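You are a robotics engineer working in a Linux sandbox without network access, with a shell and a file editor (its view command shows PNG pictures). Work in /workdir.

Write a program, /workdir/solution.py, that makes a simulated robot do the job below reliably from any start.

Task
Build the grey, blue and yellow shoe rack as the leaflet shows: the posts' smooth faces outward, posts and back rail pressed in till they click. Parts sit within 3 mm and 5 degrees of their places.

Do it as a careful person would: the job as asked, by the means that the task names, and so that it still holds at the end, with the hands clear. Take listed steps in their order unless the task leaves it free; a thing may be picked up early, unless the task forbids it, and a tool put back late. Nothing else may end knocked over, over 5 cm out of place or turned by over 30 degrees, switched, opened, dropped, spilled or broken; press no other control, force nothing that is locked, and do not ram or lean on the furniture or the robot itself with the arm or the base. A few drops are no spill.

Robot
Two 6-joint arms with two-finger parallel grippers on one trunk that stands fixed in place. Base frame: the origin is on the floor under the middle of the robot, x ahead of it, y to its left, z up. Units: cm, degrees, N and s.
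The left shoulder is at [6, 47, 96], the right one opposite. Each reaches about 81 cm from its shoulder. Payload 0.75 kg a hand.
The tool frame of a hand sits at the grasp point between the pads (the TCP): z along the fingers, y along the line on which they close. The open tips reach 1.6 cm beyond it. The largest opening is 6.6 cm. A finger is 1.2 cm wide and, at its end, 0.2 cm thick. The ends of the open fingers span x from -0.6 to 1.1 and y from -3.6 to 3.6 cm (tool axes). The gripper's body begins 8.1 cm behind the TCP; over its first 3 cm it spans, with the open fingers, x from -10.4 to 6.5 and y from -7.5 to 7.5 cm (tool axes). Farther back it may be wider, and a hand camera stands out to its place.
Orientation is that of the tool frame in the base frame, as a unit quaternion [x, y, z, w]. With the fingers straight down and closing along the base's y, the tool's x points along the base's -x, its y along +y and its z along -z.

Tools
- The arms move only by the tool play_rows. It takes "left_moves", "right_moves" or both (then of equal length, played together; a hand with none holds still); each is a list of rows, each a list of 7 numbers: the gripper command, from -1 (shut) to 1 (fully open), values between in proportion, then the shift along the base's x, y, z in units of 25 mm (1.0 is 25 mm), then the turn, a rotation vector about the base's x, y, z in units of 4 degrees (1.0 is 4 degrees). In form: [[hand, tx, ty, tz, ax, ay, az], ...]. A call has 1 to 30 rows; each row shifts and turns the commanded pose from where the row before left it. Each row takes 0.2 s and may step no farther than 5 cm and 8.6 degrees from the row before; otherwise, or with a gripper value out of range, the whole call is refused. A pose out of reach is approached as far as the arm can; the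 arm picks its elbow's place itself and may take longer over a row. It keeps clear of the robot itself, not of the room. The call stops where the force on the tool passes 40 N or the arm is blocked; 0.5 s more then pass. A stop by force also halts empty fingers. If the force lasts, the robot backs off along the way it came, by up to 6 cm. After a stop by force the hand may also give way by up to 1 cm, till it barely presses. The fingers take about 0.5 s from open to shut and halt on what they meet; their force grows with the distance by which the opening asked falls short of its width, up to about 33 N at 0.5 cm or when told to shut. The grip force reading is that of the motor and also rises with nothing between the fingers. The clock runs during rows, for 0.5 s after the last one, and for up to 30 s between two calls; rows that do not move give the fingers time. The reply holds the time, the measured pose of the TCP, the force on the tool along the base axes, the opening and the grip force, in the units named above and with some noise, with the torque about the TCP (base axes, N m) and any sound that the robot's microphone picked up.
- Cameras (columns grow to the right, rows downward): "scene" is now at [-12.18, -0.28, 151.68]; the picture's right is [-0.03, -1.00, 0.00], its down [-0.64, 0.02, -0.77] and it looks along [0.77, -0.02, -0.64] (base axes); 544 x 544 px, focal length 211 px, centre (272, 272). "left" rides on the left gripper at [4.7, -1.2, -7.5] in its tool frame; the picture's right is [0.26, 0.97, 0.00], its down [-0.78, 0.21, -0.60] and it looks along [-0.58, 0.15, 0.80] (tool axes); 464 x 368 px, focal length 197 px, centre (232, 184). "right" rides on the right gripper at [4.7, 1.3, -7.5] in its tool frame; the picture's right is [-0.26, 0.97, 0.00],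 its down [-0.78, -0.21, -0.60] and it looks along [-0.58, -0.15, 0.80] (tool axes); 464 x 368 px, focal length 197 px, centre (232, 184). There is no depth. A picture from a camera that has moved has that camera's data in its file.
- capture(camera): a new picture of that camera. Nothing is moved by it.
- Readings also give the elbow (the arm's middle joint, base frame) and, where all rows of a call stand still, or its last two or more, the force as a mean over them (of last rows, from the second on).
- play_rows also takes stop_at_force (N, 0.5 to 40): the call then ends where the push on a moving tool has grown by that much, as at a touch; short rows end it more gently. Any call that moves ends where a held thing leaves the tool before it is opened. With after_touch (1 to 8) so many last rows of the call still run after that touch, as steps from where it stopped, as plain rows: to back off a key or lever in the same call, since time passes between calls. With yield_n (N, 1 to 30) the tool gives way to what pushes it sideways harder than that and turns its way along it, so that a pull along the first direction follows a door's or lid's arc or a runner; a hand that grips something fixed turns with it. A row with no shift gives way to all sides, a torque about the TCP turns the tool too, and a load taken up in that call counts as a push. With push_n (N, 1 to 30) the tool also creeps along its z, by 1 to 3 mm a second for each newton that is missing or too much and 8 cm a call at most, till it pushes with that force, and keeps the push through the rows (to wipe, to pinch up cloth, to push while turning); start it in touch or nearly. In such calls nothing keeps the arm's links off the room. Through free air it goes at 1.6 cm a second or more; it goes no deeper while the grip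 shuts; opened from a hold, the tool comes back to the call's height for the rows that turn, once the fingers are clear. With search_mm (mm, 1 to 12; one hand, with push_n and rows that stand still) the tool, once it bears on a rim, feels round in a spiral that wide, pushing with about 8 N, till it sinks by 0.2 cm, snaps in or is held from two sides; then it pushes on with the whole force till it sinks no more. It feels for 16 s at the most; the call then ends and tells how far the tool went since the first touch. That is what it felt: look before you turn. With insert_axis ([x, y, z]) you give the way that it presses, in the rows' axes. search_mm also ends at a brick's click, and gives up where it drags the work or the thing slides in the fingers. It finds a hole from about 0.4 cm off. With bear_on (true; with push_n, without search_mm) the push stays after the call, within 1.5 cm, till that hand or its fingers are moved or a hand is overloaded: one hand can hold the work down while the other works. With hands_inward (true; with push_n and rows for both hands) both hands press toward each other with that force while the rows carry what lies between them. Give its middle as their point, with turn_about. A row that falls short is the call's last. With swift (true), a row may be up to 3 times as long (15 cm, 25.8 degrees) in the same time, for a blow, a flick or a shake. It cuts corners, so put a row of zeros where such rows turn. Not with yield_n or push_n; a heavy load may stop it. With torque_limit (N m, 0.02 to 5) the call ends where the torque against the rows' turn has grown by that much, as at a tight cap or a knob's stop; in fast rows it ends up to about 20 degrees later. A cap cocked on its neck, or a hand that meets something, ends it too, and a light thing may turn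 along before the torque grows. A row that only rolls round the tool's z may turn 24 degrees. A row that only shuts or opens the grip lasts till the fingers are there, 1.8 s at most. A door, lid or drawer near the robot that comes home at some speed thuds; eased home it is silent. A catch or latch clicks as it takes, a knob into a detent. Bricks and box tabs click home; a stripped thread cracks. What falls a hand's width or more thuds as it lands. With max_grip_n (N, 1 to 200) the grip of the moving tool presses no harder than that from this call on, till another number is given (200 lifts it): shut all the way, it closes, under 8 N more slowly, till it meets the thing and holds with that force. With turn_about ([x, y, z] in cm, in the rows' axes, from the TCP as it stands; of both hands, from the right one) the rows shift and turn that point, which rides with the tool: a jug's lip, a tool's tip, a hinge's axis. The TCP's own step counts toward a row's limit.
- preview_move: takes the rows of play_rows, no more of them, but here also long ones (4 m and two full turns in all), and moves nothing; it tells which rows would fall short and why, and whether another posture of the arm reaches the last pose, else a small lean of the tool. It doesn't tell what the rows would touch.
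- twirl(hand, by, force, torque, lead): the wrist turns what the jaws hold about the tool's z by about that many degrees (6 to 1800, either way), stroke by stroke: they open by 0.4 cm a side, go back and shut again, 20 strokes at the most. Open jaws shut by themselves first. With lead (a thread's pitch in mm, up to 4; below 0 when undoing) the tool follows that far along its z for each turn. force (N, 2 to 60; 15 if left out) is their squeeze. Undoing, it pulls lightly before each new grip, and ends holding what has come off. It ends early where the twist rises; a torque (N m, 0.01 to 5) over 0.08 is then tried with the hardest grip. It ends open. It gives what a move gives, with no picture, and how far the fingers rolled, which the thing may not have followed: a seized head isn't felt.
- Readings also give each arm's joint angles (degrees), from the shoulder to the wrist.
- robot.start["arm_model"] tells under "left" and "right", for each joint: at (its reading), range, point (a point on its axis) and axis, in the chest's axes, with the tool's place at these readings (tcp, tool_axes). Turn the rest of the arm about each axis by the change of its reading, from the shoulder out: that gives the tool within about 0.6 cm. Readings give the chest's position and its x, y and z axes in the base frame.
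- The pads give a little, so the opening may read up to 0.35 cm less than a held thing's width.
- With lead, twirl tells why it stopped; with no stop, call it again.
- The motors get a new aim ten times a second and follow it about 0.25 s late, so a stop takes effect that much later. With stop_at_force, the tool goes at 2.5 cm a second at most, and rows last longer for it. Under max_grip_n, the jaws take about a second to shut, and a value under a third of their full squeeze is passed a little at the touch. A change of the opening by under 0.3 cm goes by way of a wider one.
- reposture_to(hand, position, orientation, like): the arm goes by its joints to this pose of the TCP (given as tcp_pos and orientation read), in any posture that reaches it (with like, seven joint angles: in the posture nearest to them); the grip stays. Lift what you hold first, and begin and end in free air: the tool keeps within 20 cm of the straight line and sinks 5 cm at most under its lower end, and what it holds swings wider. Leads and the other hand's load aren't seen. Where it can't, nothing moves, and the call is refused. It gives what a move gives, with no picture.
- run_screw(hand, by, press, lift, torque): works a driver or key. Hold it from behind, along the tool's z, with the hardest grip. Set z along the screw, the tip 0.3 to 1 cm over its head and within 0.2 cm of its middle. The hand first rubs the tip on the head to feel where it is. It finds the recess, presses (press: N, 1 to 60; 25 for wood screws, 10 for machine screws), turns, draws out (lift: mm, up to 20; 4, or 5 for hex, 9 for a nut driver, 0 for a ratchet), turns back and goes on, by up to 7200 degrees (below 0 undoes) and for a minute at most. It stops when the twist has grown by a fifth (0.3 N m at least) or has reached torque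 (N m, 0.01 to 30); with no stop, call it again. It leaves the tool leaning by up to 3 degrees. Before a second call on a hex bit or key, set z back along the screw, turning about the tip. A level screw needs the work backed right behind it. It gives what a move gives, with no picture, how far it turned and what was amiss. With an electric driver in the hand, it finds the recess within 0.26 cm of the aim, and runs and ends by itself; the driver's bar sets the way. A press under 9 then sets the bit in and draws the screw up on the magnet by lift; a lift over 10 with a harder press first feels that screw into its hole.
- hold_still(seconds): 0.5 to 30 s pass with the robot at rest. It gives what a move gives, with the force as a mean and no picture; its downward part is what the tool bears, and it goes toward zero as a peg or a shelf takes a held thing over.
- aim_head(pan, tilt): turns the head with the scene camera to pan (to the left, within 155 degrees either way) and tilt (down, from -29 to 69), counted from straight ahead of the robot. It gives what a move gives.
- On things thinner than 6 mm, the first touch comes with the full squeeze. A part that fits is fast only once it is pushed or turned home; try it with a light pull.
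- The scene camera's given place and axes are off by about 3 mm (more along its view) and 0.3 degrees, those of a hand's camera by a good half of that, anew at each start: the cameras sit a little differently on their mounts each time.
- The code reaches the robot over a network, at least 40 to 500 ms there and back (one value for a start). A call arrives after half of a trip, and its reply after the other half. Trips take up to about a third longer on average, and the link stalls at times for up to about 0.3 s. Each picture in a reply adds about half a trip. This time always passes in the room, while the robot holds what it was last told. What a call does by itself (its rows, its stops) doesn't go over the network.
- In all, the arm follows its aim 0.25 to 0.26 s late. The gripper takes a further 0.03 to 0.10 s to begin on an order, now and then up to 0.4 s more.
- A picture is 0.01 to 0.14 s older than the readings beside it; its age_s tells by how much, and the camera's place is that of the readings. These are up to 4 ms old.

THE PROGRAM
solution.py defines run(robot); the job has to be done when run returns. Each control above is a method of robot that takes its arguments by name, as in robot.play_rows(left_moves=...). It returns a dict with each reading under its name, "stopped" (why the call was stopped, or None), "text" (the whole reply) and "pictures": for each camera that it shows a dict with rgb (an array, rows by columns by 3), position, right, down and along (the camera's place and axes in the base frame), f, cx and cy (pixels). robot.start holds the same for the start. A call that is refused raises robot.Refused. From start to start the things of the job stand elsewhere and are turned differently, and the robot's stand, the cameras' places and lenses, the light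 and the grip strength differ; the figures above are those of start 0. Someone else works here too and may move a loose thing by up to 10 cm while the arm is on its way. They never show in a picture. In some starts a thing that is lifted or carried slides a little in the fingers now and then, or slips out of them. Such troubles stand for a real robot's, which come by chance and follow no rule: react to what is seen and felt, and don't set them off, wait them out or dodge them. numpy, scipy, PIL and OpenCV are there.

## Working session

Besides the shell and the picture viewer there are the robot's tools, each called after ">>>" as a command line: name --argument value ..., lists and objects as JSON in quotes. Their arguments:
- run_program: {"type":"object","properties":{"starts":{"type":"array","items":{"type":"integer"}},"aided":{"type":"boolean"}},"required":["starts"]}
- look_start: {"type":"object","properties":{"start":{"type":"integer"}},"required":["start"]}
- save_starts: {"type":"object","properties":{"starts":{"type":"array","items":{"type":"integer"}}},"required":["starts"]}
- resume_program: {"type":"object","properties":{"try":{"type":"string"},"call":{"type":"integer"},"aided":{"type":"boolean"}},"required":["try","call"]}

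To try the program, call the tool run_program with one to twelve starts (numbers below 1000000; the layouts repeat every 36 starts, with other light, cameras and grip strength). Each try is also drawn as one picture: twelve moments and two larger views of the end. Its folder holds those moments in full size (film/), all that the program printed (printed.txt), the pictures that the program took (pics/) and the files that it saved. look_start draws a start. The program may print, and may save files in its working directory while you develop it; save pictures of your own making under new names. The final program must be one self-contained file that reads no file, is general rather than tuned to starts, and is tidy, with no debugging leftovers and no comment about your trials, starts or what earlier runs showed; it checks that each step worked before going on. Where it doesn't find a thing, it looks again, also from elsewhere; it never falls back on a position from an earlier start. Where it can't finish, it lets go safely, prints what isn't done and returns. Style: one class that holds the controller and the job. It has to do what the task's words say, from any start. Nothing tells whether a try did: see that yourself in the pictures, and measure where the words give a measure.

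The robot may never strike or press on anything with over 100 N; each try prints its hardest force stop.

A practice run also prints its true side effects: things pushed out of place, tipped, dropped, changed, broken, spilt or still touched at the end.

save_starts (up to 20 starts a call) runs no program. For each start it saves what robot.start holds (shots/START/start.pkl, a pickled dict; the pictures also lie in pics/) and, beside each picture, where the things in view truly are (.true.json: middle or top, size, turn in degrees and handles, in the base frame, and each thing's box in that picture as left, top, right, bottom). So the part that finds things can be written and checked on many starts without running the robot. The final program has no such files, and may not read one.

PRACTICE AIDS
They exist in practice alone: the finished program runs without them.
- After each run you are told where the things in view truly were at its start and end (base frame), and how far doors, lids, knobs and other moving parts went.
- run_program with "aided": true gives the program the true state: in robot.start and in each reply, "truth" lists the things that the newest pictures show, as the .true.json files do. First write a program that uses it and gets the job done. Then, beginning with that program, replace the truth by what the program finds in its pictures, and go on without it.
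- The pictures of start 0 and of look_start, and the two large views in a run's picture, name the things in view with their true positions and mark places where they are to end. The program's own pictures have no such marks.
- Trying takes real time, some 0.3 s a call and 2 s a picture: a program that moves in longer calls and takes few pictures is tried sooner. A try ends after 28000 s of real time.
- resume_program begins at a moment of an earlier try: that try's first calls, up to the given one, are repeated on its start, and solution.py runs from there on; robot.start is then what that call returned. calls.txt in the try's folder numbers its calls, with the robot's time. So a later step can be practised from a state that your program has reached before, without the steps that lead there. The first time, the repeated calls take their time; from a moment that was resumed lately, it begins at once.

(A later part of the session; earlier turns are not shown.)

```bash
cd /workdir; cat src/e_core.py src/f_plan.py
```

```text
# ---------------------------------------------------------------- the job

FRICTION = np.array([0.3, 0.62, 0.37, 0.15, 0.15, 0.25])
PLAY = np.array([0.08, 0.09, 0.12, 0.14, 0.14, 0.14])
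ARM_SPREAD = np.r_[0.7, 0.6, 0.8, 1.7, 1.5, 1.7, PLAY]


def lever(T, middle, pivot):
    """Maps a twist in the axes of T about a point in it to one in the base axes about the pivot."""
    R = T[:3, :3]
    return np.block([[R, np.radians(np.cross(R.T, pivot - apply(T, middle))).T], [np.zeros((3, 3)), R]])


def spread(shift, turn):
    return np.diag(np.r_[np.ones(3) * shift, np.ones(3) * turn] ** 2)


MISFIT = {'side post': spread(0.02, 0.15), 'corner post': spread(0.02, 0.15), 'shelf': spread(0.02, 0.08),
          'rail': spread(0.03, 0.15), 'board': spread(0.1, 0.2)}


class ShoeRackJob:
    """Controller and job. One Kalman filter holds the arms' hidden errors, the cameras' mounts and the parts' poses."""

    def __init__(self, robot):
        self.robot, self.rng = robot, np.random.default_rng(0)
        self.cov, self.nodes, self.things, self.arms, self.eyes = np.zeros((0, 0)), [], {}, {}, {}
        for hand in SIDES:
            self.arms[hand] = self.add_node(hand, None, None, np.diag(ARM_SPREAD ** 2), terms=np.zeros(len(ARM_SPREAD)),
                                            side=np.zeros(6), q=None, grip=1.0, held=None)
        self.take_in(robot.start)
        for name, picture in robot.start['pictures'].items():
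            arm = self.arms.get(name)
            mount = inv(arm.read) @ camera_pose(picture) if arm else camera_pose(picture)
            self.eyes[name] = self.add_node(name + ' eye', arm, mount, spread(0.17, 0.2) if arm else spread(0.3, 0.3), mount=mount,
                                            grey=guess_grey(picture, 0.13 if arm else 0.04), taught=False, lens=lens_of(picture))
        self.board = self.add_thing('board', 'board', 'wood', np.eye(4), None)
        self.base = self.add_thing('grey shelf', 'shelf', 'grey', np.eye(4), self.board)
        for name, T in HOLDERS.items():
            colour, kind = name.rstrip(' 12').split(' ', 1)
            self.add_thing(name, kind, colour, T, self.board)
        # Nothing that is yet to be found stands higher than this.
        self.unseen = TABLE + 28

    # ------------------------------------------------------------ what is where

    def add_node(self, name, parent, T, cov, middle=np.zeros(3), **more):
        node = Rec(name=name, parent=parent, T=T, middle=middle, slot=slice(len(self.cov), len(self.cov) + len(cov)), **more)
        self.cov = block_diag(self.cov, cov) if self.nodes else cov
        self.nodes.append(node)
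        return node

    def add_thing(self, name, kind, colour, T, parent):
        model = KINDS[kind]
        self.things[name] = self.add_node(name, parent, T, spread(0.1, 0.7), model.shape.middle, kind=kind, colour=colour,
                                          shape=model.shape, solid=model.solid, known=False, fitted=False)
        return self.things[name]

    def pose(self, node):
        return node.T if node.parent is None else self.pose(node.parent) @ node.T

    def holder(self, thing):
        """The hand that holds a thing, if any."""
        return next((hand for hand, arm in self.arms.items() if arm.held is thing), None)

    def centre(self, node):
        return apply(self.pose(node), node.middle)

    def slope(self, node, pivot):
        """How a node shifts and turns about the pivot as the filter's state changes."""
        H = np.zeros((6, len(self.cov)))
        while node:
            if node.name in self.arms:
                arm = links(node.name, node.q)
                H[:, node.slot] = np.tile(np.vstack([np.radians(np.cross(arm.axes, pivot - arm.places)).T, arm.axes.T]), 2)
            else:
                H[:, node.slot] = lever(self.pose(node), node.middle, pivot)
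            node = node.parent
        return H

    def doubt(self, node, against, pivot):
        """Covariance of one node's pose against another's."""
        H = self.slope(node, pivot) - self.slope(against, pivot)
        return H @ self.cov @ H.T

    def nudge(self, change):
        for node in self.nodes:
            step = change[node.slot]
            if node.name in self.arms:
                node.terms = node.terms + step
                self.set_reading(node, node.read)
            else:
                node.T = node.T @ moved(np.eye(4), step[:3], step[3:], node.middle)

    def attach(self, node, parent):
        """Let a thing ride with another from now on, or with none."""
        T, pivot = self.pose(node), self.centre(node)
        F = np.eye(len(self.cov))
        F[node.slot] = np.linalg.solve(lever(T, node.middle, pivot), self.slope(node, pivot) - self.slope(parent, pivot))
        self.cov = F @ self.cov @ F.T
        node.parent, node.T = parent, inv(self.pose(parent)) @ T if parent else T

    def put(self, node, parent, T, cov):
        """Forget where a thing was: it is now at T against the parent."""
        self.cov[node.slot], self.cov[:, node.slot] = 0, 0
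        self.cov[node.slot, node.slot] = cov
        node.parent, node.T = parent, T

    def rest(self, thing, T, cov):
        """A thing is now known to rest at a pose in the base frame."""
        self.put(thing, self.board, inv(self.board.T) @ T, cov)
        thing.known = True

    def loosen(self, node, cov, axes=None):
        """Allow that a thing has moved; cov is in its own axes or the given ones."""
        turn = np.eye(6) if axes is None else np.kron(np.eye(2), self.pose(node)[:3, :3].T @ axes)
        self.cov[node.slot, node.slot] += turn @ cov @ turn.T

    def set_reading(self, arm, read):
        """Take a new tool pose as read. Its joints are off by fixed zero errors and by play that changes as they move."""
        q = joints_for(arm.name, read) + arm.terms[:6] + arm.terms[6:]
        if arm.q is not None:
            keep, play = np.ones(len(self.cov)), np.arange(arm.slot.stop - 6, arm.slot.stop)
            keep[play] = np.exp(-np.abs(joints_for(arm.name, read) - joints_for(arm.name, arm.read)) / 10)
            self.cov *= np.outer(keep, keep)
            self.cov[play, play] += (1 - keep[play] ** 2) * PLAY ** 2
            arm.terms = arm.terms * keep[arm.slot]
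        arm.read, arm.q, arm.T = read, q, links(arm.name, q).T

    def take_in(self, reply):
        self.reply = reply
        for hand, arm in self.arms.items():
            self.set_reading(arm, frame(reply[hand + '_tcp_pos'], Rotation.from_quat(reply[hand + '_orientation']).as_matrix()))
            arm.width, arm.force = reply[hand + '_width'], np.array(reply[hand + '_ft_force'])

    def arm_solid(self, hand, grow=0.0):
        arm = self.arms[hand]
        return joined([carried(arm.T, hand_solid(hand, arm.width), grow), limb_solid(hand, arm.q)])

    def solids(self, skip=()):
        """Everything known that can be in the way, by name."""
        found = {name: carried(self.pose(thing), thing.solid) for name, thing in self.things.items() if thing.known}
        found.update({hand: self.arm_solid(hand) for hand in SIDES})
        return {name: solid for name, solid in found.items() if name not in skip}

    def keep_out(self):
        """Where the leaflet stands, and the things beyond the board's left end lie."""
        return boxes([(21, 45, 5, 58, -1, 33), (-25, 25, 45, 90, -1, 9)], self.board.T)

    def obstacles(self, skip=()):
        fixed = boxes([(25, 120, -110, 110, 0, self.unseen), (-40, 22, -62, 62, 0, 84), (-40, -4, -18, 18, 84, 165)])
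        return joined([fixed, *([self.keep_out()] if self.board.known else []), *self.solids(skip).values()])

    # ------------------------------------------------------------ looking

    def snap(self, camera):
        """A new picture, with the camera's best known pose and what may stand in front of things."""
        eye, arm = self.eyes[camera], self.arms.get(camera)
        picture = self.robot.capture(camera=camera)['pictures'][camera]
        if arm:
            self.set_reading(arm, camera_pose(picture) @ inv(eye.mount))
        else:
            eye.T, eye.mount = camera_pose(picture) @ inv(eye.mount) @ eye.T, camera_pose(picture)
        view = make_view(picture, eye.grey)
        view.eye, view.T = eye, self.pose(eye)
        if arm:
            view.free = clear_of_fingers(view, eye.T, arm.width)
        self.cast_screens(view)
        return view

    def cast_screens(self, view):
        view.T, view.screens = self.pose(view.eye), self.solids(SIDES)
        view.screens.update({hand: self.arm_solid(hand, 0.15) for hand, arm in self.arms.items() if arm is not view.eye.parent})

    def sight(self, view, things, enough=0.55):
        """Fit things to the newest picture and let the filter learn from those that are found. Gives their sights."""
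        self.cast_screens(view)
        sights, sought = ([Rec(view=view, body=thing, T=self.pose(thing), expected=self.pose(thing), pivot=self.centre(thing))
                           for thing in things] for _ in range(2))
        cov = self.sight_cov(sights)
        refine(sights, cov)
        if search(sought, cov, self.rng):
            refine(sought, cov)
            sights = max(sights, sought, key=lambda trial: sum(s.support * np.sqrt(s.count) for s in trial) * (1.04 if trial is sights else 1))
        found = [s for s in sights if s.count >= 15 and s.support >= enough]
        if found and any(s.count and s.support < enough for s in sights):
            refine(found, self.sight_cov(found), (2, 1.5))
        if found:
            self.learn(found)
        return sights

    def sight_slope(self, sights):
        return np.vstack([self.slope(s.body, s.pivot) - self.slope(s.view.eye, s.pivot) for s in sights])

    def sight_cov(self, sights):
        H = self.sight_slope(sights)
        return H @ self.cov @ H.T + block_diag(*[MISFIT[s.body.kind] for s in sights])

    def learn(self, sights):
        view, total = sights[0].view, np.zeros(len(self.cov))
        info, pull = block_diag(*[s.info for s in sights]), np.concatenate([s.pull for s in sights])
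        for _ in range(3):
            back = view.T @ inv(self.pose(view.eye))
            miss = np.concatenate([twist_to(back @ self.pose(s.body), s.T, s.pivot) for s in sights])
            H = self.sight_slope(sights)
            gain = self.cov @ H.T @ np.linalg.inv(np.eye(len(info)) + info @ self.sight_cov(sights))
            change = gain @ (info @ (miss + H @ total) + pull) - total
            total += change
            self.nudge(change)
        self.cov -= gain @ info @ H @ self.cov
        self.cov = (self.cov + self.cov.T) / 2

    # ------------------------------------------------------------ moving

    def riders(self, hand):
        """Spheres that ride with the tool: the hand and what it holds."""
        arm = self.arms[hand]
        spheres = [hand_spheres(hand, round(arm.width, 1))]
        if arm.held:
            spheres.append(beads(carried(arm.held.T, arm.held.solid), 1.2 if arm.held.kind == 'shelf' else 0.55))
        return np.vstack(spheres)

    def play(self, hand, rows, **options):
        for first in range(0, len(rows), 30):
            self.take_in(self.robot.play_rows(**{hand + '_moves': np.asarray(rows[first:first + 30], float).tolist()}, **options))
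            if self.reply['stopped']:
                break
        return self.reply['stopped']

    def follow(self, hand, path, **options):
        """Go through the postures, leading each joint by its friction. Gives why the arm stopped early, if it did."""
        arm = self.arms[hand]
        start, side, aims = arm.q, arm.side, [arm.q + FRICTION * arm.side]
        for before, q in zip([start, *path], path):
            side = np.clip(side + np.sign(q - before) * ramp(np.abs(q - before), 0.02, 0.1) * 2, -1, 1)
            aims.append(q + FRICTION * side)
        poses, rows = links(hand, np.array(aims) - arm.terms[:6] - arm.terms[6:]).T, []
        for A, B in zip(poses, poses[1:]):
            shift, turn = gap(A, B)
            count = int(max(norm(shift) / 4.9, norm(turn) / 8.5)) + 1
            rows += [np.r_[arm.grip, shift / 2.5 / count, turn / 4 / count]] * count
        arm.side = side
        return self.play(hand, rows + [np.r_[arm.grip, np.zeros(6)]] * 2, **options)

    def paced(self, hand, postures, step):
        """Postures along a fine path, a row apart, starting and ending gently."""
        poses = links(hand, postures).T
        turns = np.degrees(Rotation.from_matrix(poses[1:, :3, :3] @ np.swapaxes(poses[:-1, :3, :3], 1, 2)).magnitude())
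        cost = np.max([norm(np.diff(poses[:, :3, 3], axis=0)), turns / 2, np.abs(np.diff(postures, axis=0)).max(1) / 3], 0)
        gone = np.r_[0, np.cumsum(cost + 1e-9)]
        count = int(np.ceil(gone[-1] / step)) + (2 if gone[-1] > 2.5 else 0)
        speed = np.minimum(np.minimum(np.arange(count) + 1, count - np.arange(count)) / 3, 1)
        return np.column_stack([np.interp(gone[-1] * np.cumsum(speed) / speed.sum(), gone, column) for column in postures.T])

    def travel(self, hand, T, skip=()):
        """Go to a pose by a clear way."""
        arm, goal = self.arms[hand], joints_for(hand, T)
        solid, spheres = self.obstacles([hand, arm.held and arm.held.name, *skip]), self.riders(hand)
        stops = route(arm.q, goal, lambda q: room_for(hand, q, spheres, solid, 2.6), self.rng) if slack(goal) > -6 else None
        if stops is None:
            raise Trouble(f'no way for the {hand} arm')
        fine = np.vstack([arm.q] + [strides(a, b, 1.5)[1:] for a, b in zip(stops, stops[1:])])
        if self.follow(hand, self.paced(hand, fine, 4.0)):
            raise Trouble(f'the {hand} arm was stopped: {self.reply["stopped"]}')

    def slide(self, hand, T, step=1.5, **options):
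        """Go to a pose in a straight line."""
        start = self.arms[hand].T
        shift, turn = gap(start, T)
        count = int(max(norm(shift), norm(turn) / 2) / step) + 1
        return self.follow(hand, [joints_for(hand, moved(start, shift * k, turn * k)) for k in np.linspace(0, 1, count + 1)[1:]], **options)

    def settle(self, hand, T, within=0.12, tries=3, point=np.zeros(3)):
        """Close in on a pose till a point of the tool is within so many cm of its place."""
        for _ in range(tries):
            now = self.arms[hand].T
            if norm(apply(now, point) - apply(T, point)) < within and norm(gap(now, T)[1]) < 5 * within:
                break
            self.slide(hand, T)

    def set_grip(self, hand, width, **options):
        arm = self.arms[hand]
        arm.grip = float(np.clip(width / 3.3 - 1, -1, 1))
        self.play(hand, [np.r_[arm.grip, np.zeros(6)]] * 2, **options)

    # ------------------------------------------------------------ choosing grips and places

    def tool_costs(self, hand, thing, poses, tools, widths, give=0.0):
        """What each tool pose against a part costs if that rests at the first pose and is held at the others; inf where
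        it won't do. The fingers may brush against things by give."""
        tools = np.array(poses) @ tools[:, None]
        q = joints_for(hand, np.concatenate([tools, backed(tools[:, :1], BACK)], 1))
        loose, cost = slack(q).min(1), np.full(len(tools), np.inf)
        solid = self.obstacles([thing.name, *SIDES])
        for width in np.unique(widths[loose > 1]):
            some = np.flatnonzero((loose > 1) & (widths == width))
            spheres = hand_spheres(hand, opening_for(width))
            # The fingertips may come close to things; the rest of the hand needs more room.
            depth = -spheres[:, 2]
            spheres = spheres + np.outer(0.25 * ramp(depth, -1, 1) + (0.55 + give / 2) * ramp(depth, 2, 8) - give, (0, 0, 0, 1))
            room = room_for(hand, q[some].reshape(-1, 6), spheres, solid, 1.5).reshape(len(some), -1).min(1)
            cost[some] = np.where(room > 0.05, 0.8 * (1 - ramp(room, 0, 1.2)) + 1.2 * (1 - ramp(loose[some], 1, 14)), np.inf)
        return cost

    def pick_costs(self, hand, thing, daring):
        """For each grip, what it costs to take a resting part with it, and the best tool pose for that."""
        grips, T = grips_of(thing.kind), self.pose(thing)
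        picks = grips.picks
        # The fingertips may touch what the part lies on.
        poses = [frame(0.45 * EZ) @ T, frame(3 * EZ) @ T]
        if daring:
            picks = select(picks, np.isfinite(self.tool_costs(hand, thing, poses, picks.T, picks.width, 1.6)))
            shifts = [(along, back) for along in (0, -1.2, 1.2) for back in (0, 0.45)]
            tools = np.concatenate([frame(along * KINDS[thing.kind].spine[:3, 2]) @ backed(picks.T, back) for along, back in shifts])
            extra = np.concatenate([picks.cost + 0.3 * abs(along) + 2 * back for along, back in shifts])
            picks = Rec(grip=np.tile(picks.grip, len(shifts)), width=np.tile(picks.width, len(shifts)), T=tools, cost=extra)
        each = picks.cost + self.tool_costs(hand, thing, poses, picks.T, picks.width, 0.35 * max(daring - 1, 0))
        cost, tools = np.full(len(grips.width), np.inf), grips.T.copy()
        for k in np.argsort(-each):
            cost[picks.grip[k]], tools[picks.grip[k]] = each[k], picks.T[k]
        return grips.hold + cost, tools

    def meeting(self, thing, tools, widths):
        """A pose in the air at which both hands can hold a part, by the given tool poses against it."""
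        count, board = 1500, self.board.T[:3, 3]
        ways = {hand: tool[:3, 2] for hand, tool in tools.items()}
        across = unit(ways['right'] - ways['left'])
        onward = unit(np.cross(across, np.cross(ways['right'] + ways['left'] + 1e-3, across)))
        turns = spin(1, self.rng.uniform(-180, 180, count) * (1 if ways['left'] @ ways['right'] < -0.6 else 0.35) + 40)
        turns = Rotation.from_rotvec(self.rng.normal(size=(count, 3)) * 18, degrees=True).as_matrix() @ turns
        places = self.rng.uniform((board[0] - 10, -12, 86), (board[0] + 12, 12, 124), (count, 3))
        poses = frame(places, turns @ np.array([onward, across, np.cross(onward, across)])) @ frame(-thing.middle)
        q = {hand: joints_for(hand, np.stack([poses @ tool, backed(poses @ tool, BACK)], 1)) for hand, tool in tools.items()}
        loose = np.minimum(slack(q['left']), slack(q['right'])).min(1)
        score = np.minimum(loose, 22) - 0.25 * places[:, 2] - 0.3 * np.abs(places[:, 0] - board[0])
        if thing.kind == 'shelf':
            score -= 25 * (1 - np.abs(poses[:, 2, 2]))
        best = np.flatnonzero(loose > 6)
        best = best[np.argsort(-score[best])[:200]]
        solid, part = self.obstacles([thing.name, *SIDES]), beads(thing.solid, 1.2)
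        for some in (best[:30], best[30:]):
            if len(some):
                room = [room_for(hand, q[hand][some, k], hand_spheres(hand, opening_for(widths[hand])), solid) for hand in SIDES for k in (0, 1)]
                clear = np.min([*room, clearance(apply(poses[some], part[:, :3]), part[:, 3], solid)], 0) > 3
                if clear.any():
                    return poses[some[clear.argmax()]]
        return None

    def chain_of_grips(self, thing, goals, daring):
        """The cheapest chain of grips, from hand to hand, that brings a part to its goal poses; None if there is none."""
        grips, hands = grips_of(thing.kind), list(SIDES)
        n = len(grips.width)
        cost = np.zeros((2 * n + 2, 2 * n + 2))
        source, sink, tools = 2 * n, 2 * n + 1, np.concatenate([grips.T, grips.T])
        passing = lambda room: np.where(room > 0.6, 3 + grips.hold + 1.5 * (1 - ramp(room, 0.6, 2)), 0)
        cost[:n, n:source] = cost[n:source, :n] = passing(grips.apart)
        first = tools.copy()
        for k, hand in enumerate(hands):
            own, others = slice(k * n, k * n + n), slice(n - k * n, 2 * n - k * n)
            if self.arms[hand].held is thing:
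                held = k * n + thing.grip
                tools[held] = first[held] = inv(thing.T)
                cost[source, held], cost[held, others] = 1, passing(room_beside(grips, tools[held], grips.width[thing.grip]))
            elif not self.holder(thing):
                cost[source, own], first[own] = self.pick_costs(hand, thing, daring)
            cost[own, sink] = 1 + grips.press + self.tool_costs(hand, thing, goals, tools[own], grips.width)
        cost[~np.isfinite(cost)] = 0
        cost[source] += cost[source] > 0
        meetings = {}
        for _ in range(40):
            lengths, before = dijkstra(cost, indices=source, return_predecessors=True)
            if not np.isfinite(lengths[sink]):
                break
            chain = [before[sink]]
            while before[chain[0]] != source:
                chain.insert(0, before[chain[0]])
            for a, b in zip(chain, chain[1:]):
                if (a, b) not in meetings:
                    meetings[a, b] = self.meeting(thing, {hands[k // n]: tools[k] for k in (a, b)}, {hands[k // n]: grips.width[k % n] for k in (a, b)})
                if meetings[a, b] is None:
                    cost[a, b] = cost[b, a] = 0
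                    break
            else:
                poses = [self.pose(thing)] + [meetings[pair] for pair in zip(chain, chain[1:])]
                steps = [Rec(hand=hands[k // n], grip=k % n, tool=(first if k == chain[0] else tools)[k], T=T) for k, T in zip(chain, poses)]
                return Rec(cost=lengths[sink] + 3 * daring, steps=steps)
        return None

    def plan_grips(self, thing, goals, most=3):
        for daring in range(1 if self.holder(thing) else most + 1):
            plan = self.chain_of_grips(thing, goals, daring)
            if plan:
                return plan
        raise Trouble(f'no grip takes the {thing.name} to its place')

    def viewpoint(self, hand, points, skip, near, avoid=None, keep_off=(), steep=0.55):
        """A clear tool pose from which the hand's camera sees the points well."""
        count, arm, at = 5000, self.arms[hand], points.mean(0)
        if not arm.held and arm.grip < 1:
            self.set_grip(hand, 6.6)
        way = unit(self.rng.normal(size=(count, 3)) * (1, 1, 0.7) + unit(at - shoulder(hand)) * (1, 1, 0) - 2 * steep ** 2 * EZ)
        down = unit(np.cross(way, np.cross(self.rng.normal(size=(count, 3)) - 0.7 * EZ, way)))
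        R = np.stack([down, np.cross(way, down), way], -1) @ spin(1, self.rng.uniform(6, 30, count))
        distance = near + 28 * self.rng.uniform(size=count) ** 2.5
        eyes = at - way * distance[:, None]
        tools = frame(eyes - R @ self.eyes[hand].T[:3, 3], R)
        q = joints_for(hand, tools)
        score = -distance / near - norm(q - arm.q) / 400 - 6 * steep * np.maximum(np.abs(way[:, 2] + steep) - 0.15, 0)
        if avoid is not None:
            score -= 3 * (way @ avoid) ** 2
        best, eye = np.flatnonzero(slack(q) > 5), self.eyes[hand]
        uv = pixels(eye.lens, apply(inv(tools[best] @ eye.T), points))
        score[best] += 3 * np.mean(lookup(clear_of_fingers(eye.lens, eye.T, arm.width), uv) * inside(eye.lens, uv, 12), -1)
        best = best[np.argsort(-score[best])]
        solid = joined([self.obstacles([hand, arm.held and arm.held.name]), *keep_off])
        screens, choice = joined(self.solids([hand, *skip]).values()), None
        for first in range(0, len(best), 60):
            if choice and choice[0] > score[best[first]] - 0.3:
                break
            some = best[first:first + 60]
            for k in some[room_for(hand, q[some], self.riders(hand), solid) > 2.8][:20]:
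                merit = score[k] - 3 * shadowed(eyes[k], points, screens).mean()
                if choice is None or merit > choice[0]:
                    choice = merit, tools[k]
        if choice is None:
            raise Trouble(f'no viewpoint for the {hand} camera')
        return choice[1]
```

```bash
cd /workdir; cat src/g_hands.py src/h_fit.py src/i_survey.py
```

```text
    # ------------------------------------------------------------ taking and passing

    def landmarks(self, view, but):
        """The few resting things that fix the camera's pose best."""
        ranked = []
        for thing in self.things.values():
            if thing.known and thing not in but and thing.parent not in self.arms.values() and thing.kind != 'board':
                points = apply(self.pose(thing), thing.shape.V[::max(len(thing.shape.V) // 25, 1)])
                size = {'shelf': 4, 'rail': 1.5}.get(thing.kind, 1) / norm(self.centre(thing) - view.T[:3, 3])
                ranked.append((size * in_sight(view, points, [thing.name]).mean(), thing))
        return [thing for merit, thing in sorted(ranked, key=lambda pair: -pair[0])[:3] if merit > 0.005]

    def look(self, camera, *things):
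        """Take a picture and find the things in it, one after the other. Gives their sights."""
        view = self.snap(camera)
        marks = self.landmarks(view, things)
        if marks:
            self.sight(view, marks)
        return [self.sight(view, [thing])[0] for thing in things]

    def park(self, hand):
        home = frame((26, -40 * SIDES[hand], 116), np.diag([-1.0, 1, -1]))
        if norm(gap(self.arms[hand].T, home)[0]) > 3:
            self.travel(hand, home)

    def take(self, hand, thing, grip):
        """Close a hand on a part that lies, stands or is held by the other hand."""
        arm, grips, giver = self.arms[hand], grips_of(thing.kind), self.arms[other(hand)]
        tool, width = grips.T[grip], grips.width[grip]
        self.set_grip(hand, width + OPENING)
        self.travel(hand, backed(self.pose(thing) @ tool, BACK))
        self.look(hand, thing)
        self.slide(hand, backed(self.pose(thing) @ tool, BACK))
        self.slide(hand, self.pose(thing) @ tool, stop_at_force=15)
        self.settle(hand, self.pose(thing) @ tool)
        self.set_grip(hand, 0)
        if not width - 0.6 < arm.width < width + 0.6:
            print('odd width', arm.width, width)
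        held = inv(arm.T) @ self.pose(thing)
        if giver.held is thing:
            self.let_go(giver.name)
        # The pads centre the part and lay it flat between them; along them it stays as it was.
        shift, turn = gap(np.eye(4), held @ tool)
        self.put(thing, arm, frame(shift * (1, 0, 1), rot(turn * (0, 1, 0))) @ inv(tool), np.zeros((6, 6)))
        self.unsettle(thing, 1.0)
        arm.held, thing.grip = thing, grip

    def unsettle(self, thing, amount):
        """Allow that a held part has slid and swung about the point where it is gripped."""
        arm = thing.parent
        turn = np.linalg.solve(lever(self.pose(thing), thing.middle, arm.T[:3, 3]), lever(arm.T, np.zeros(3), arm.T[:3, 3]))
        self.loosen(thing, amount ** 2 * turn @ spread((0.12, 0.05, 0.12), (1.5, 3.0, 2.0)) @ turn.T)

    def let_go(self, hand):
        arm = self.arms[hand]
        self.set_grip(hand, arm.width + OPENING)
        arm.held = None
        self.slide(hand, backed(arm.T, BACK))

    def bring(self, thing, T):
        """Carry a held part to a pose."""
        self.travel(thing.parent.name, T @ inv(thing.T))

    def fetch(self, thing, goals):
        """Get a part into the hand, and the grip, that can put it in its place."""
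        while True:
            steps = self.plan_grips(thing, goals).steps
            if thing.parent not in self.arms.values():
                hand, grip, _ = steps[0]
                self.park(other(hand))
                self.take(hand, thing, grip)
                self.slide(hand, moved(self.arms[hand].T, (6.5 if thing.kind == 'shelf' else 3.5) * EZ), 1.0)
            elif len(steps) > 1:
                hand, grip, T = steps[1]
                self.park(hand)
                self.bring(thing, T)
                self.take(hand, thing, grip)
            else:
                return thing.parent.name

    # ------------------------------------------------------------ fitting parts

    def watch(self, hand, points, things, keep_off=()):
        """Look at things from a new side of the points."""
        before = unit(points.mean(0) - self.pose(self.eyes[hand])[:3, 3])
        self.travel(hand, self.viewpoint(hand, points, [thing.name for thing in things], 17, before, keep_off))
        return self.look(hand, *things)

    def shaken(self, amount):
        """Allow that the rack has slid on the board."""
        self.loosen(self.base, amount ** 2 * spread((1, 1, 0), (0, 0, 3)))

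    def push(self, hand, T, force, step):
        """Go toward a pose while pressing down. Tells whether a click was heard."""
        self.slide(hand, T, step, push_n=force, insert_axis=[0, 0, -1])
        return 'snap' in (self.reply.get('heard') or '')

    def draw_in(self, part, place, entry):
        """Draw a leaning part over the shelf till a peg drops in, then right it and press. Tells whether it clicked."""
        arm, way, hole = part.parent, place[:3, :3] @ entry.way, apply(place, entry.tip + PEG * EZ)
        tip = lambda: apply(self.pose(part), entry.tip)
        landing = min(tip()[2], hole[2] + 0.1)
        for _ in range(5):
            rest = (hole + 0.8 * way - tip()) * (1, 1, 0)
            if self.push(arm.name, moved(arm.T, rest * min(1, 0.5 / norm(rest))), 3, 0.1):
                return True
            self.log('  stroke', place[:3, :3].T @ (tip() - hole))
            if tip()[2] < landing - 0.3 or rest @ way < 0.35:
                break
        if tip()[2] > landing - 0.15:
            return False
        for force in (3, 8):
            pivot = np.r_[tip()[:2], hole[2]]
            if self.push(arm.name, moved(arm.T, 0.05 * way, gap(self.pose(part), place)[1], pivot), force, 0.35):
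                return True
            if self.push(arm.name, arm.T, force + 2, 1):
                return True
            self.log('  upright', place[:3, :3].T @ (tip() - hole))
            if not hole[2] - PEG - 0.3 < tip()[2] < hole[2] - 0.5:
                break
        return False

    def press_in(self, part, base, site):
        """Land a held part, leaning, just short of its holes and draw it in; try again till it clicks."""
        arm = part.parent
        hand, eye = arm.name, other(arm.name)
        place = lambda: self.pose(base) @ site
        entry = min(KINDS[part.kind].entries, key=lambda e: self.grip_costs(hand, part, [place(), place() @ leant(e, 0)])[part.grip])
        aim = lambda height: frame(-bias) @ place() @ leant(entry, height) @ inv(part.T)
        bias, points = np.zeros(3), apply(place(), KINDS[part.kind].telling)
        final = place() @ inv(part.T)
        keep_off = [carried(final, hand_solid(hand, arm.width)), limb_solid(hand, joints_for(hand, final))]
        self.park(eye)
        self.travel(hand, aim(2.0))
        self.watch(eye, points, [base, part], keep_off)
        for attempt in range(15):
            self.slide(hand, aim(0.9))
            if attempt % 3 == 0:
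                self.watch(eye, points, [base, part], keep_off)
            else:
                self.look(eye, base, part)
            self.settle(hand, aim(0.4), 0.15, 2, apply(part.T, entry.tip))
            self.slide(hand, aim(-0.15), 0.2)
            miss = (apply(self.pose(part), entry.tip) - apply(place() @ leant(entry, 0), entry.tip)) * (1, 1, 0)
            self.log('landed', attempt, place()[:3, :3].T @ miss)
            bias = bias + 0.5 * miss
            if norm(miss) < 0.35:
                if self.draw_in(part, place(), entry):
                    return
                self.shaken(0.4)
                self.slide(hand, moved(arm.T, (place()[2, 3] + 0.9 - apply(self.pose(part), entry.tip)[2]) * EZ), 0.5)
                self.unsettle(part, 0.7)
                self.look(eye, base, part)
        raise Trouble(f'the {part.name} does not go in')

    def mount(self, part, base, site):
        goal = self.pose(base) @ site
        hand = self.fetch(part, [goal, goal @ leant(KINDS[part.kind].entries[0], 0.5)])
        self.press_in(part, base, site)
        self.put(part, base, site, spread(0.02, 0.1))
        self.let_go(hand)
        self.shaken(0.5)
        self.look(other(hand), base, part)

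    # ------------------------------------------------------------ the first look round

    def fit(self, views, thing, T, cov):
        """Fit a thing to several pictures at once, near a pose. Gives the pose, and how well it explains them."""
        pivot = apply(T, thing.middle)
        sights = [Rec(view=view, body=thing, T=T, expected=T, pivot=pivot) for view in views]
        levers = [lever(frame(view.T[:3, 3]), np.zeros(3), pivot) for view in views]
        own = [H @ view.doubt @ H.T + spread(0.08, 0.15) for H, view in zip(levers, views)]
        cov = np.kron(np.ones((len(views), len(views))), cov) + block_diag(*own)
        search(sights, cov, self.rng)
        refine(sights, cov)
        counts = np.array([s.count for s in sights])
        total = max(counts.sum(), 20)
        return Rec(T=sights[counts.argmax()].T, support=counts @ [s.support for s in sights] / total, sights=sights,
                   painted=sum(s.painted for s in sights) / total, holes=sum(s.holes for s in sights))

    def anchor(self, view):
        """Tie the newest picture to the board, so that it can be used later on."""
        self.cast_screens(view)
        view.on_board, view.doubt = inv(self.board.T) @ view.T, self.doubt(view.eye, self.board, view.T[:3, 3])
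        return view

    def renew(self, views):
        """Bring earlier pictures in line with what is known now."""
        for view in views:
            view.T = self.board.T @ view.on_board
            view.screens.update(self.solids(SIDES))

    def learn_grey(self, view, T):
        """Take the camera's idea of grey from the top of the grey shelf at pose T."""
        points = apply(T, [(x, y, 0) for x in range(-7, 8) for y in range(-7, 8)])
        points = points[in_sight(view, points, ['grey shelf'])]
        if len(points) > 40:
            view.eye.grey = np.median(lookup(view.rgb, pixels(view, apply(inv(view.T), points))), 0).astype(np.float32)
            view.eye.taught = True
            paint(view, view.eye.grey)

    def find_board(self, view):
        """The board is found by the two shelves that stand at its ends."""
        blue, yellow = (biggest_patch(view, colour, TABLE + 14, (20, -80), (85, 80)) for colour in ('blue', 'yellow'))
        yaw = np.degrees(np.arctan2(yellow[0] - blue[0], blue[1] - yellow[1]))
        middle = upright(*(blue + yellow)[:2] / 2, TABLE + 0.9, yaw) @ frame((4, 0, 0))
        self.put(self.board, None, middle, spread((2.5, 2.5, 0.05), (0.05, 0.05, 3)))
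        standing = [self.board, self.things['blue shelf'], self.things['yellow shelf']]
        if min(s.support for s in self.sight(view, standing)) < 0.55:
            raise Trouble('the board is not to be seen')
        for thing in standing:
            thing.known = True

    def find_base(self, view):
        """Find the grey shelf on the board in a picture of the head."""
        centre = self.board.T[:2, 3]
        middle = biggest_patch(view, 'grey', self.board.T[2, 3] + THICK, centre - (19, 22), centre + (19, 22))
        self.learn_grey(self.anchor(view), frame(middle))
        cov = spread((1.5, 1.5, 0.03), (0.03, 0.03, 7))
        best = max((self.fit([view], self.base, upright(*middle, yaw), cov) for yaw in range(0, 180, 15)), key=lambda fit: fit.support)
        if best.support < 0.55:
            raise Trouble('the grey shelf is not to be seen')
        self.rest(self.base, best.T, spread((0.4, 0.4, 0.05), (0.05, 0.05, 1.5)))
        self.orient_base([view])

    def orient_base(self, views):
        """Tell the grey shelf's back from its other sides by the holes."""
        self.renew(views)
        T, cov = self.pose(self.base), spread((0.3, 0.3, 0.05), (0.05, 0.05, 1))
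        fits = [self.fit(views, self.base, T @ upright(0, 0, 0, yaw), cov) for yaw in (0, 90, 180, 270)]
        self.log('orient', *['%.2f/%.2f' % (fit.support, fit.holes[0] / max(fit.holes[1], 1)) for fit in fits])
        best = max(fits, key=lambda fit: fit.support + fit.holes[0] / max(fit.holes[1], 1))
        if best is not fits[0]:
            self.rest(self.base, best.T, cov)

    def view_of(self, hand, spot, near=26.0, steep=0.8):
        """A hand's picture of the table round a spot, from a new side, with the camera's pose fixed by known things."""
        points = spot + np.array([(x, y, 0) for x in (-10, 0, 10) for y in (-10, 0, 10)]) * (near / 26) ** 2
        before = unit(spot - self.pose(self.eyes[hand])[:3, 3])
        self.travel(hand, self.viewpoint(hand, points, ['grey shelf', 'board'], near, 0.7 * before, steep=steep))
        view = self.snap(hand)
        if not view.eye.taught:
            self.learn_grey(view, self.pose(self.base))
        self.sight(view, self.landmarks(view, []) + [self.board])
        return self.anchor(view)

    def overview(self):
        """Move the arms out of the head's view and find the board and the grey shelf."""
        for hand, arm in self.arms.items():
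            self.slide(hand, moved(arm.T, max(111 - arm.T[2, 3], 1) * EZ), 3)
        for hand in SIDES:
            self.park(hand)
        for pan, tilt in ((0, 50), (12, 42), (-12, 58)):
            self.take_in(self.robot.aim_head(pan=pan, tilt=tilt))
            try:
                view = self.snap('scene')
                self.find_board(view)
                self.find_base(view)
                return view
            except Trouble as trouble:
                last = trouble
        raise last

    def survey(self):
        """Find every part: in its holder, or wherever it lies."""
        views = [self.overview()]
        self.unseen = TABLE + 17
        spots = {'left': ((-4, 4), (-4, 22), (-4, -10)), 'right': ((-4, -4), (-6, -26), (-6, -26), (18, -25), (0, -54))}
        for hand in SIDES:
            views += [self.view_of(hand, apply(self.board.T, (x, y, 2))) for x, y in spots[hand]]
            self.park(hand)
        self.orient_base(views)
        missing = lambda: [thing for thing in self.things.values() if not thing.known]
        for thing in missing() + missing():
            if not thing.known:
                self.renew(views)
                T = self.pose(thing)
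                fit = self.fit(self.clearest(views, thing, T, 4), thing, T, spread(0.15, 1))
                thing.known = fit.support > 0.55
                self.log('holder', thing.name, '%.2f' % fit.support)
        for thing in sorted(missing(), key=lambda thing: thing.colour == 'grey'):
            self.find(thing, views)
        self.unseen = TABLE
        return views
```

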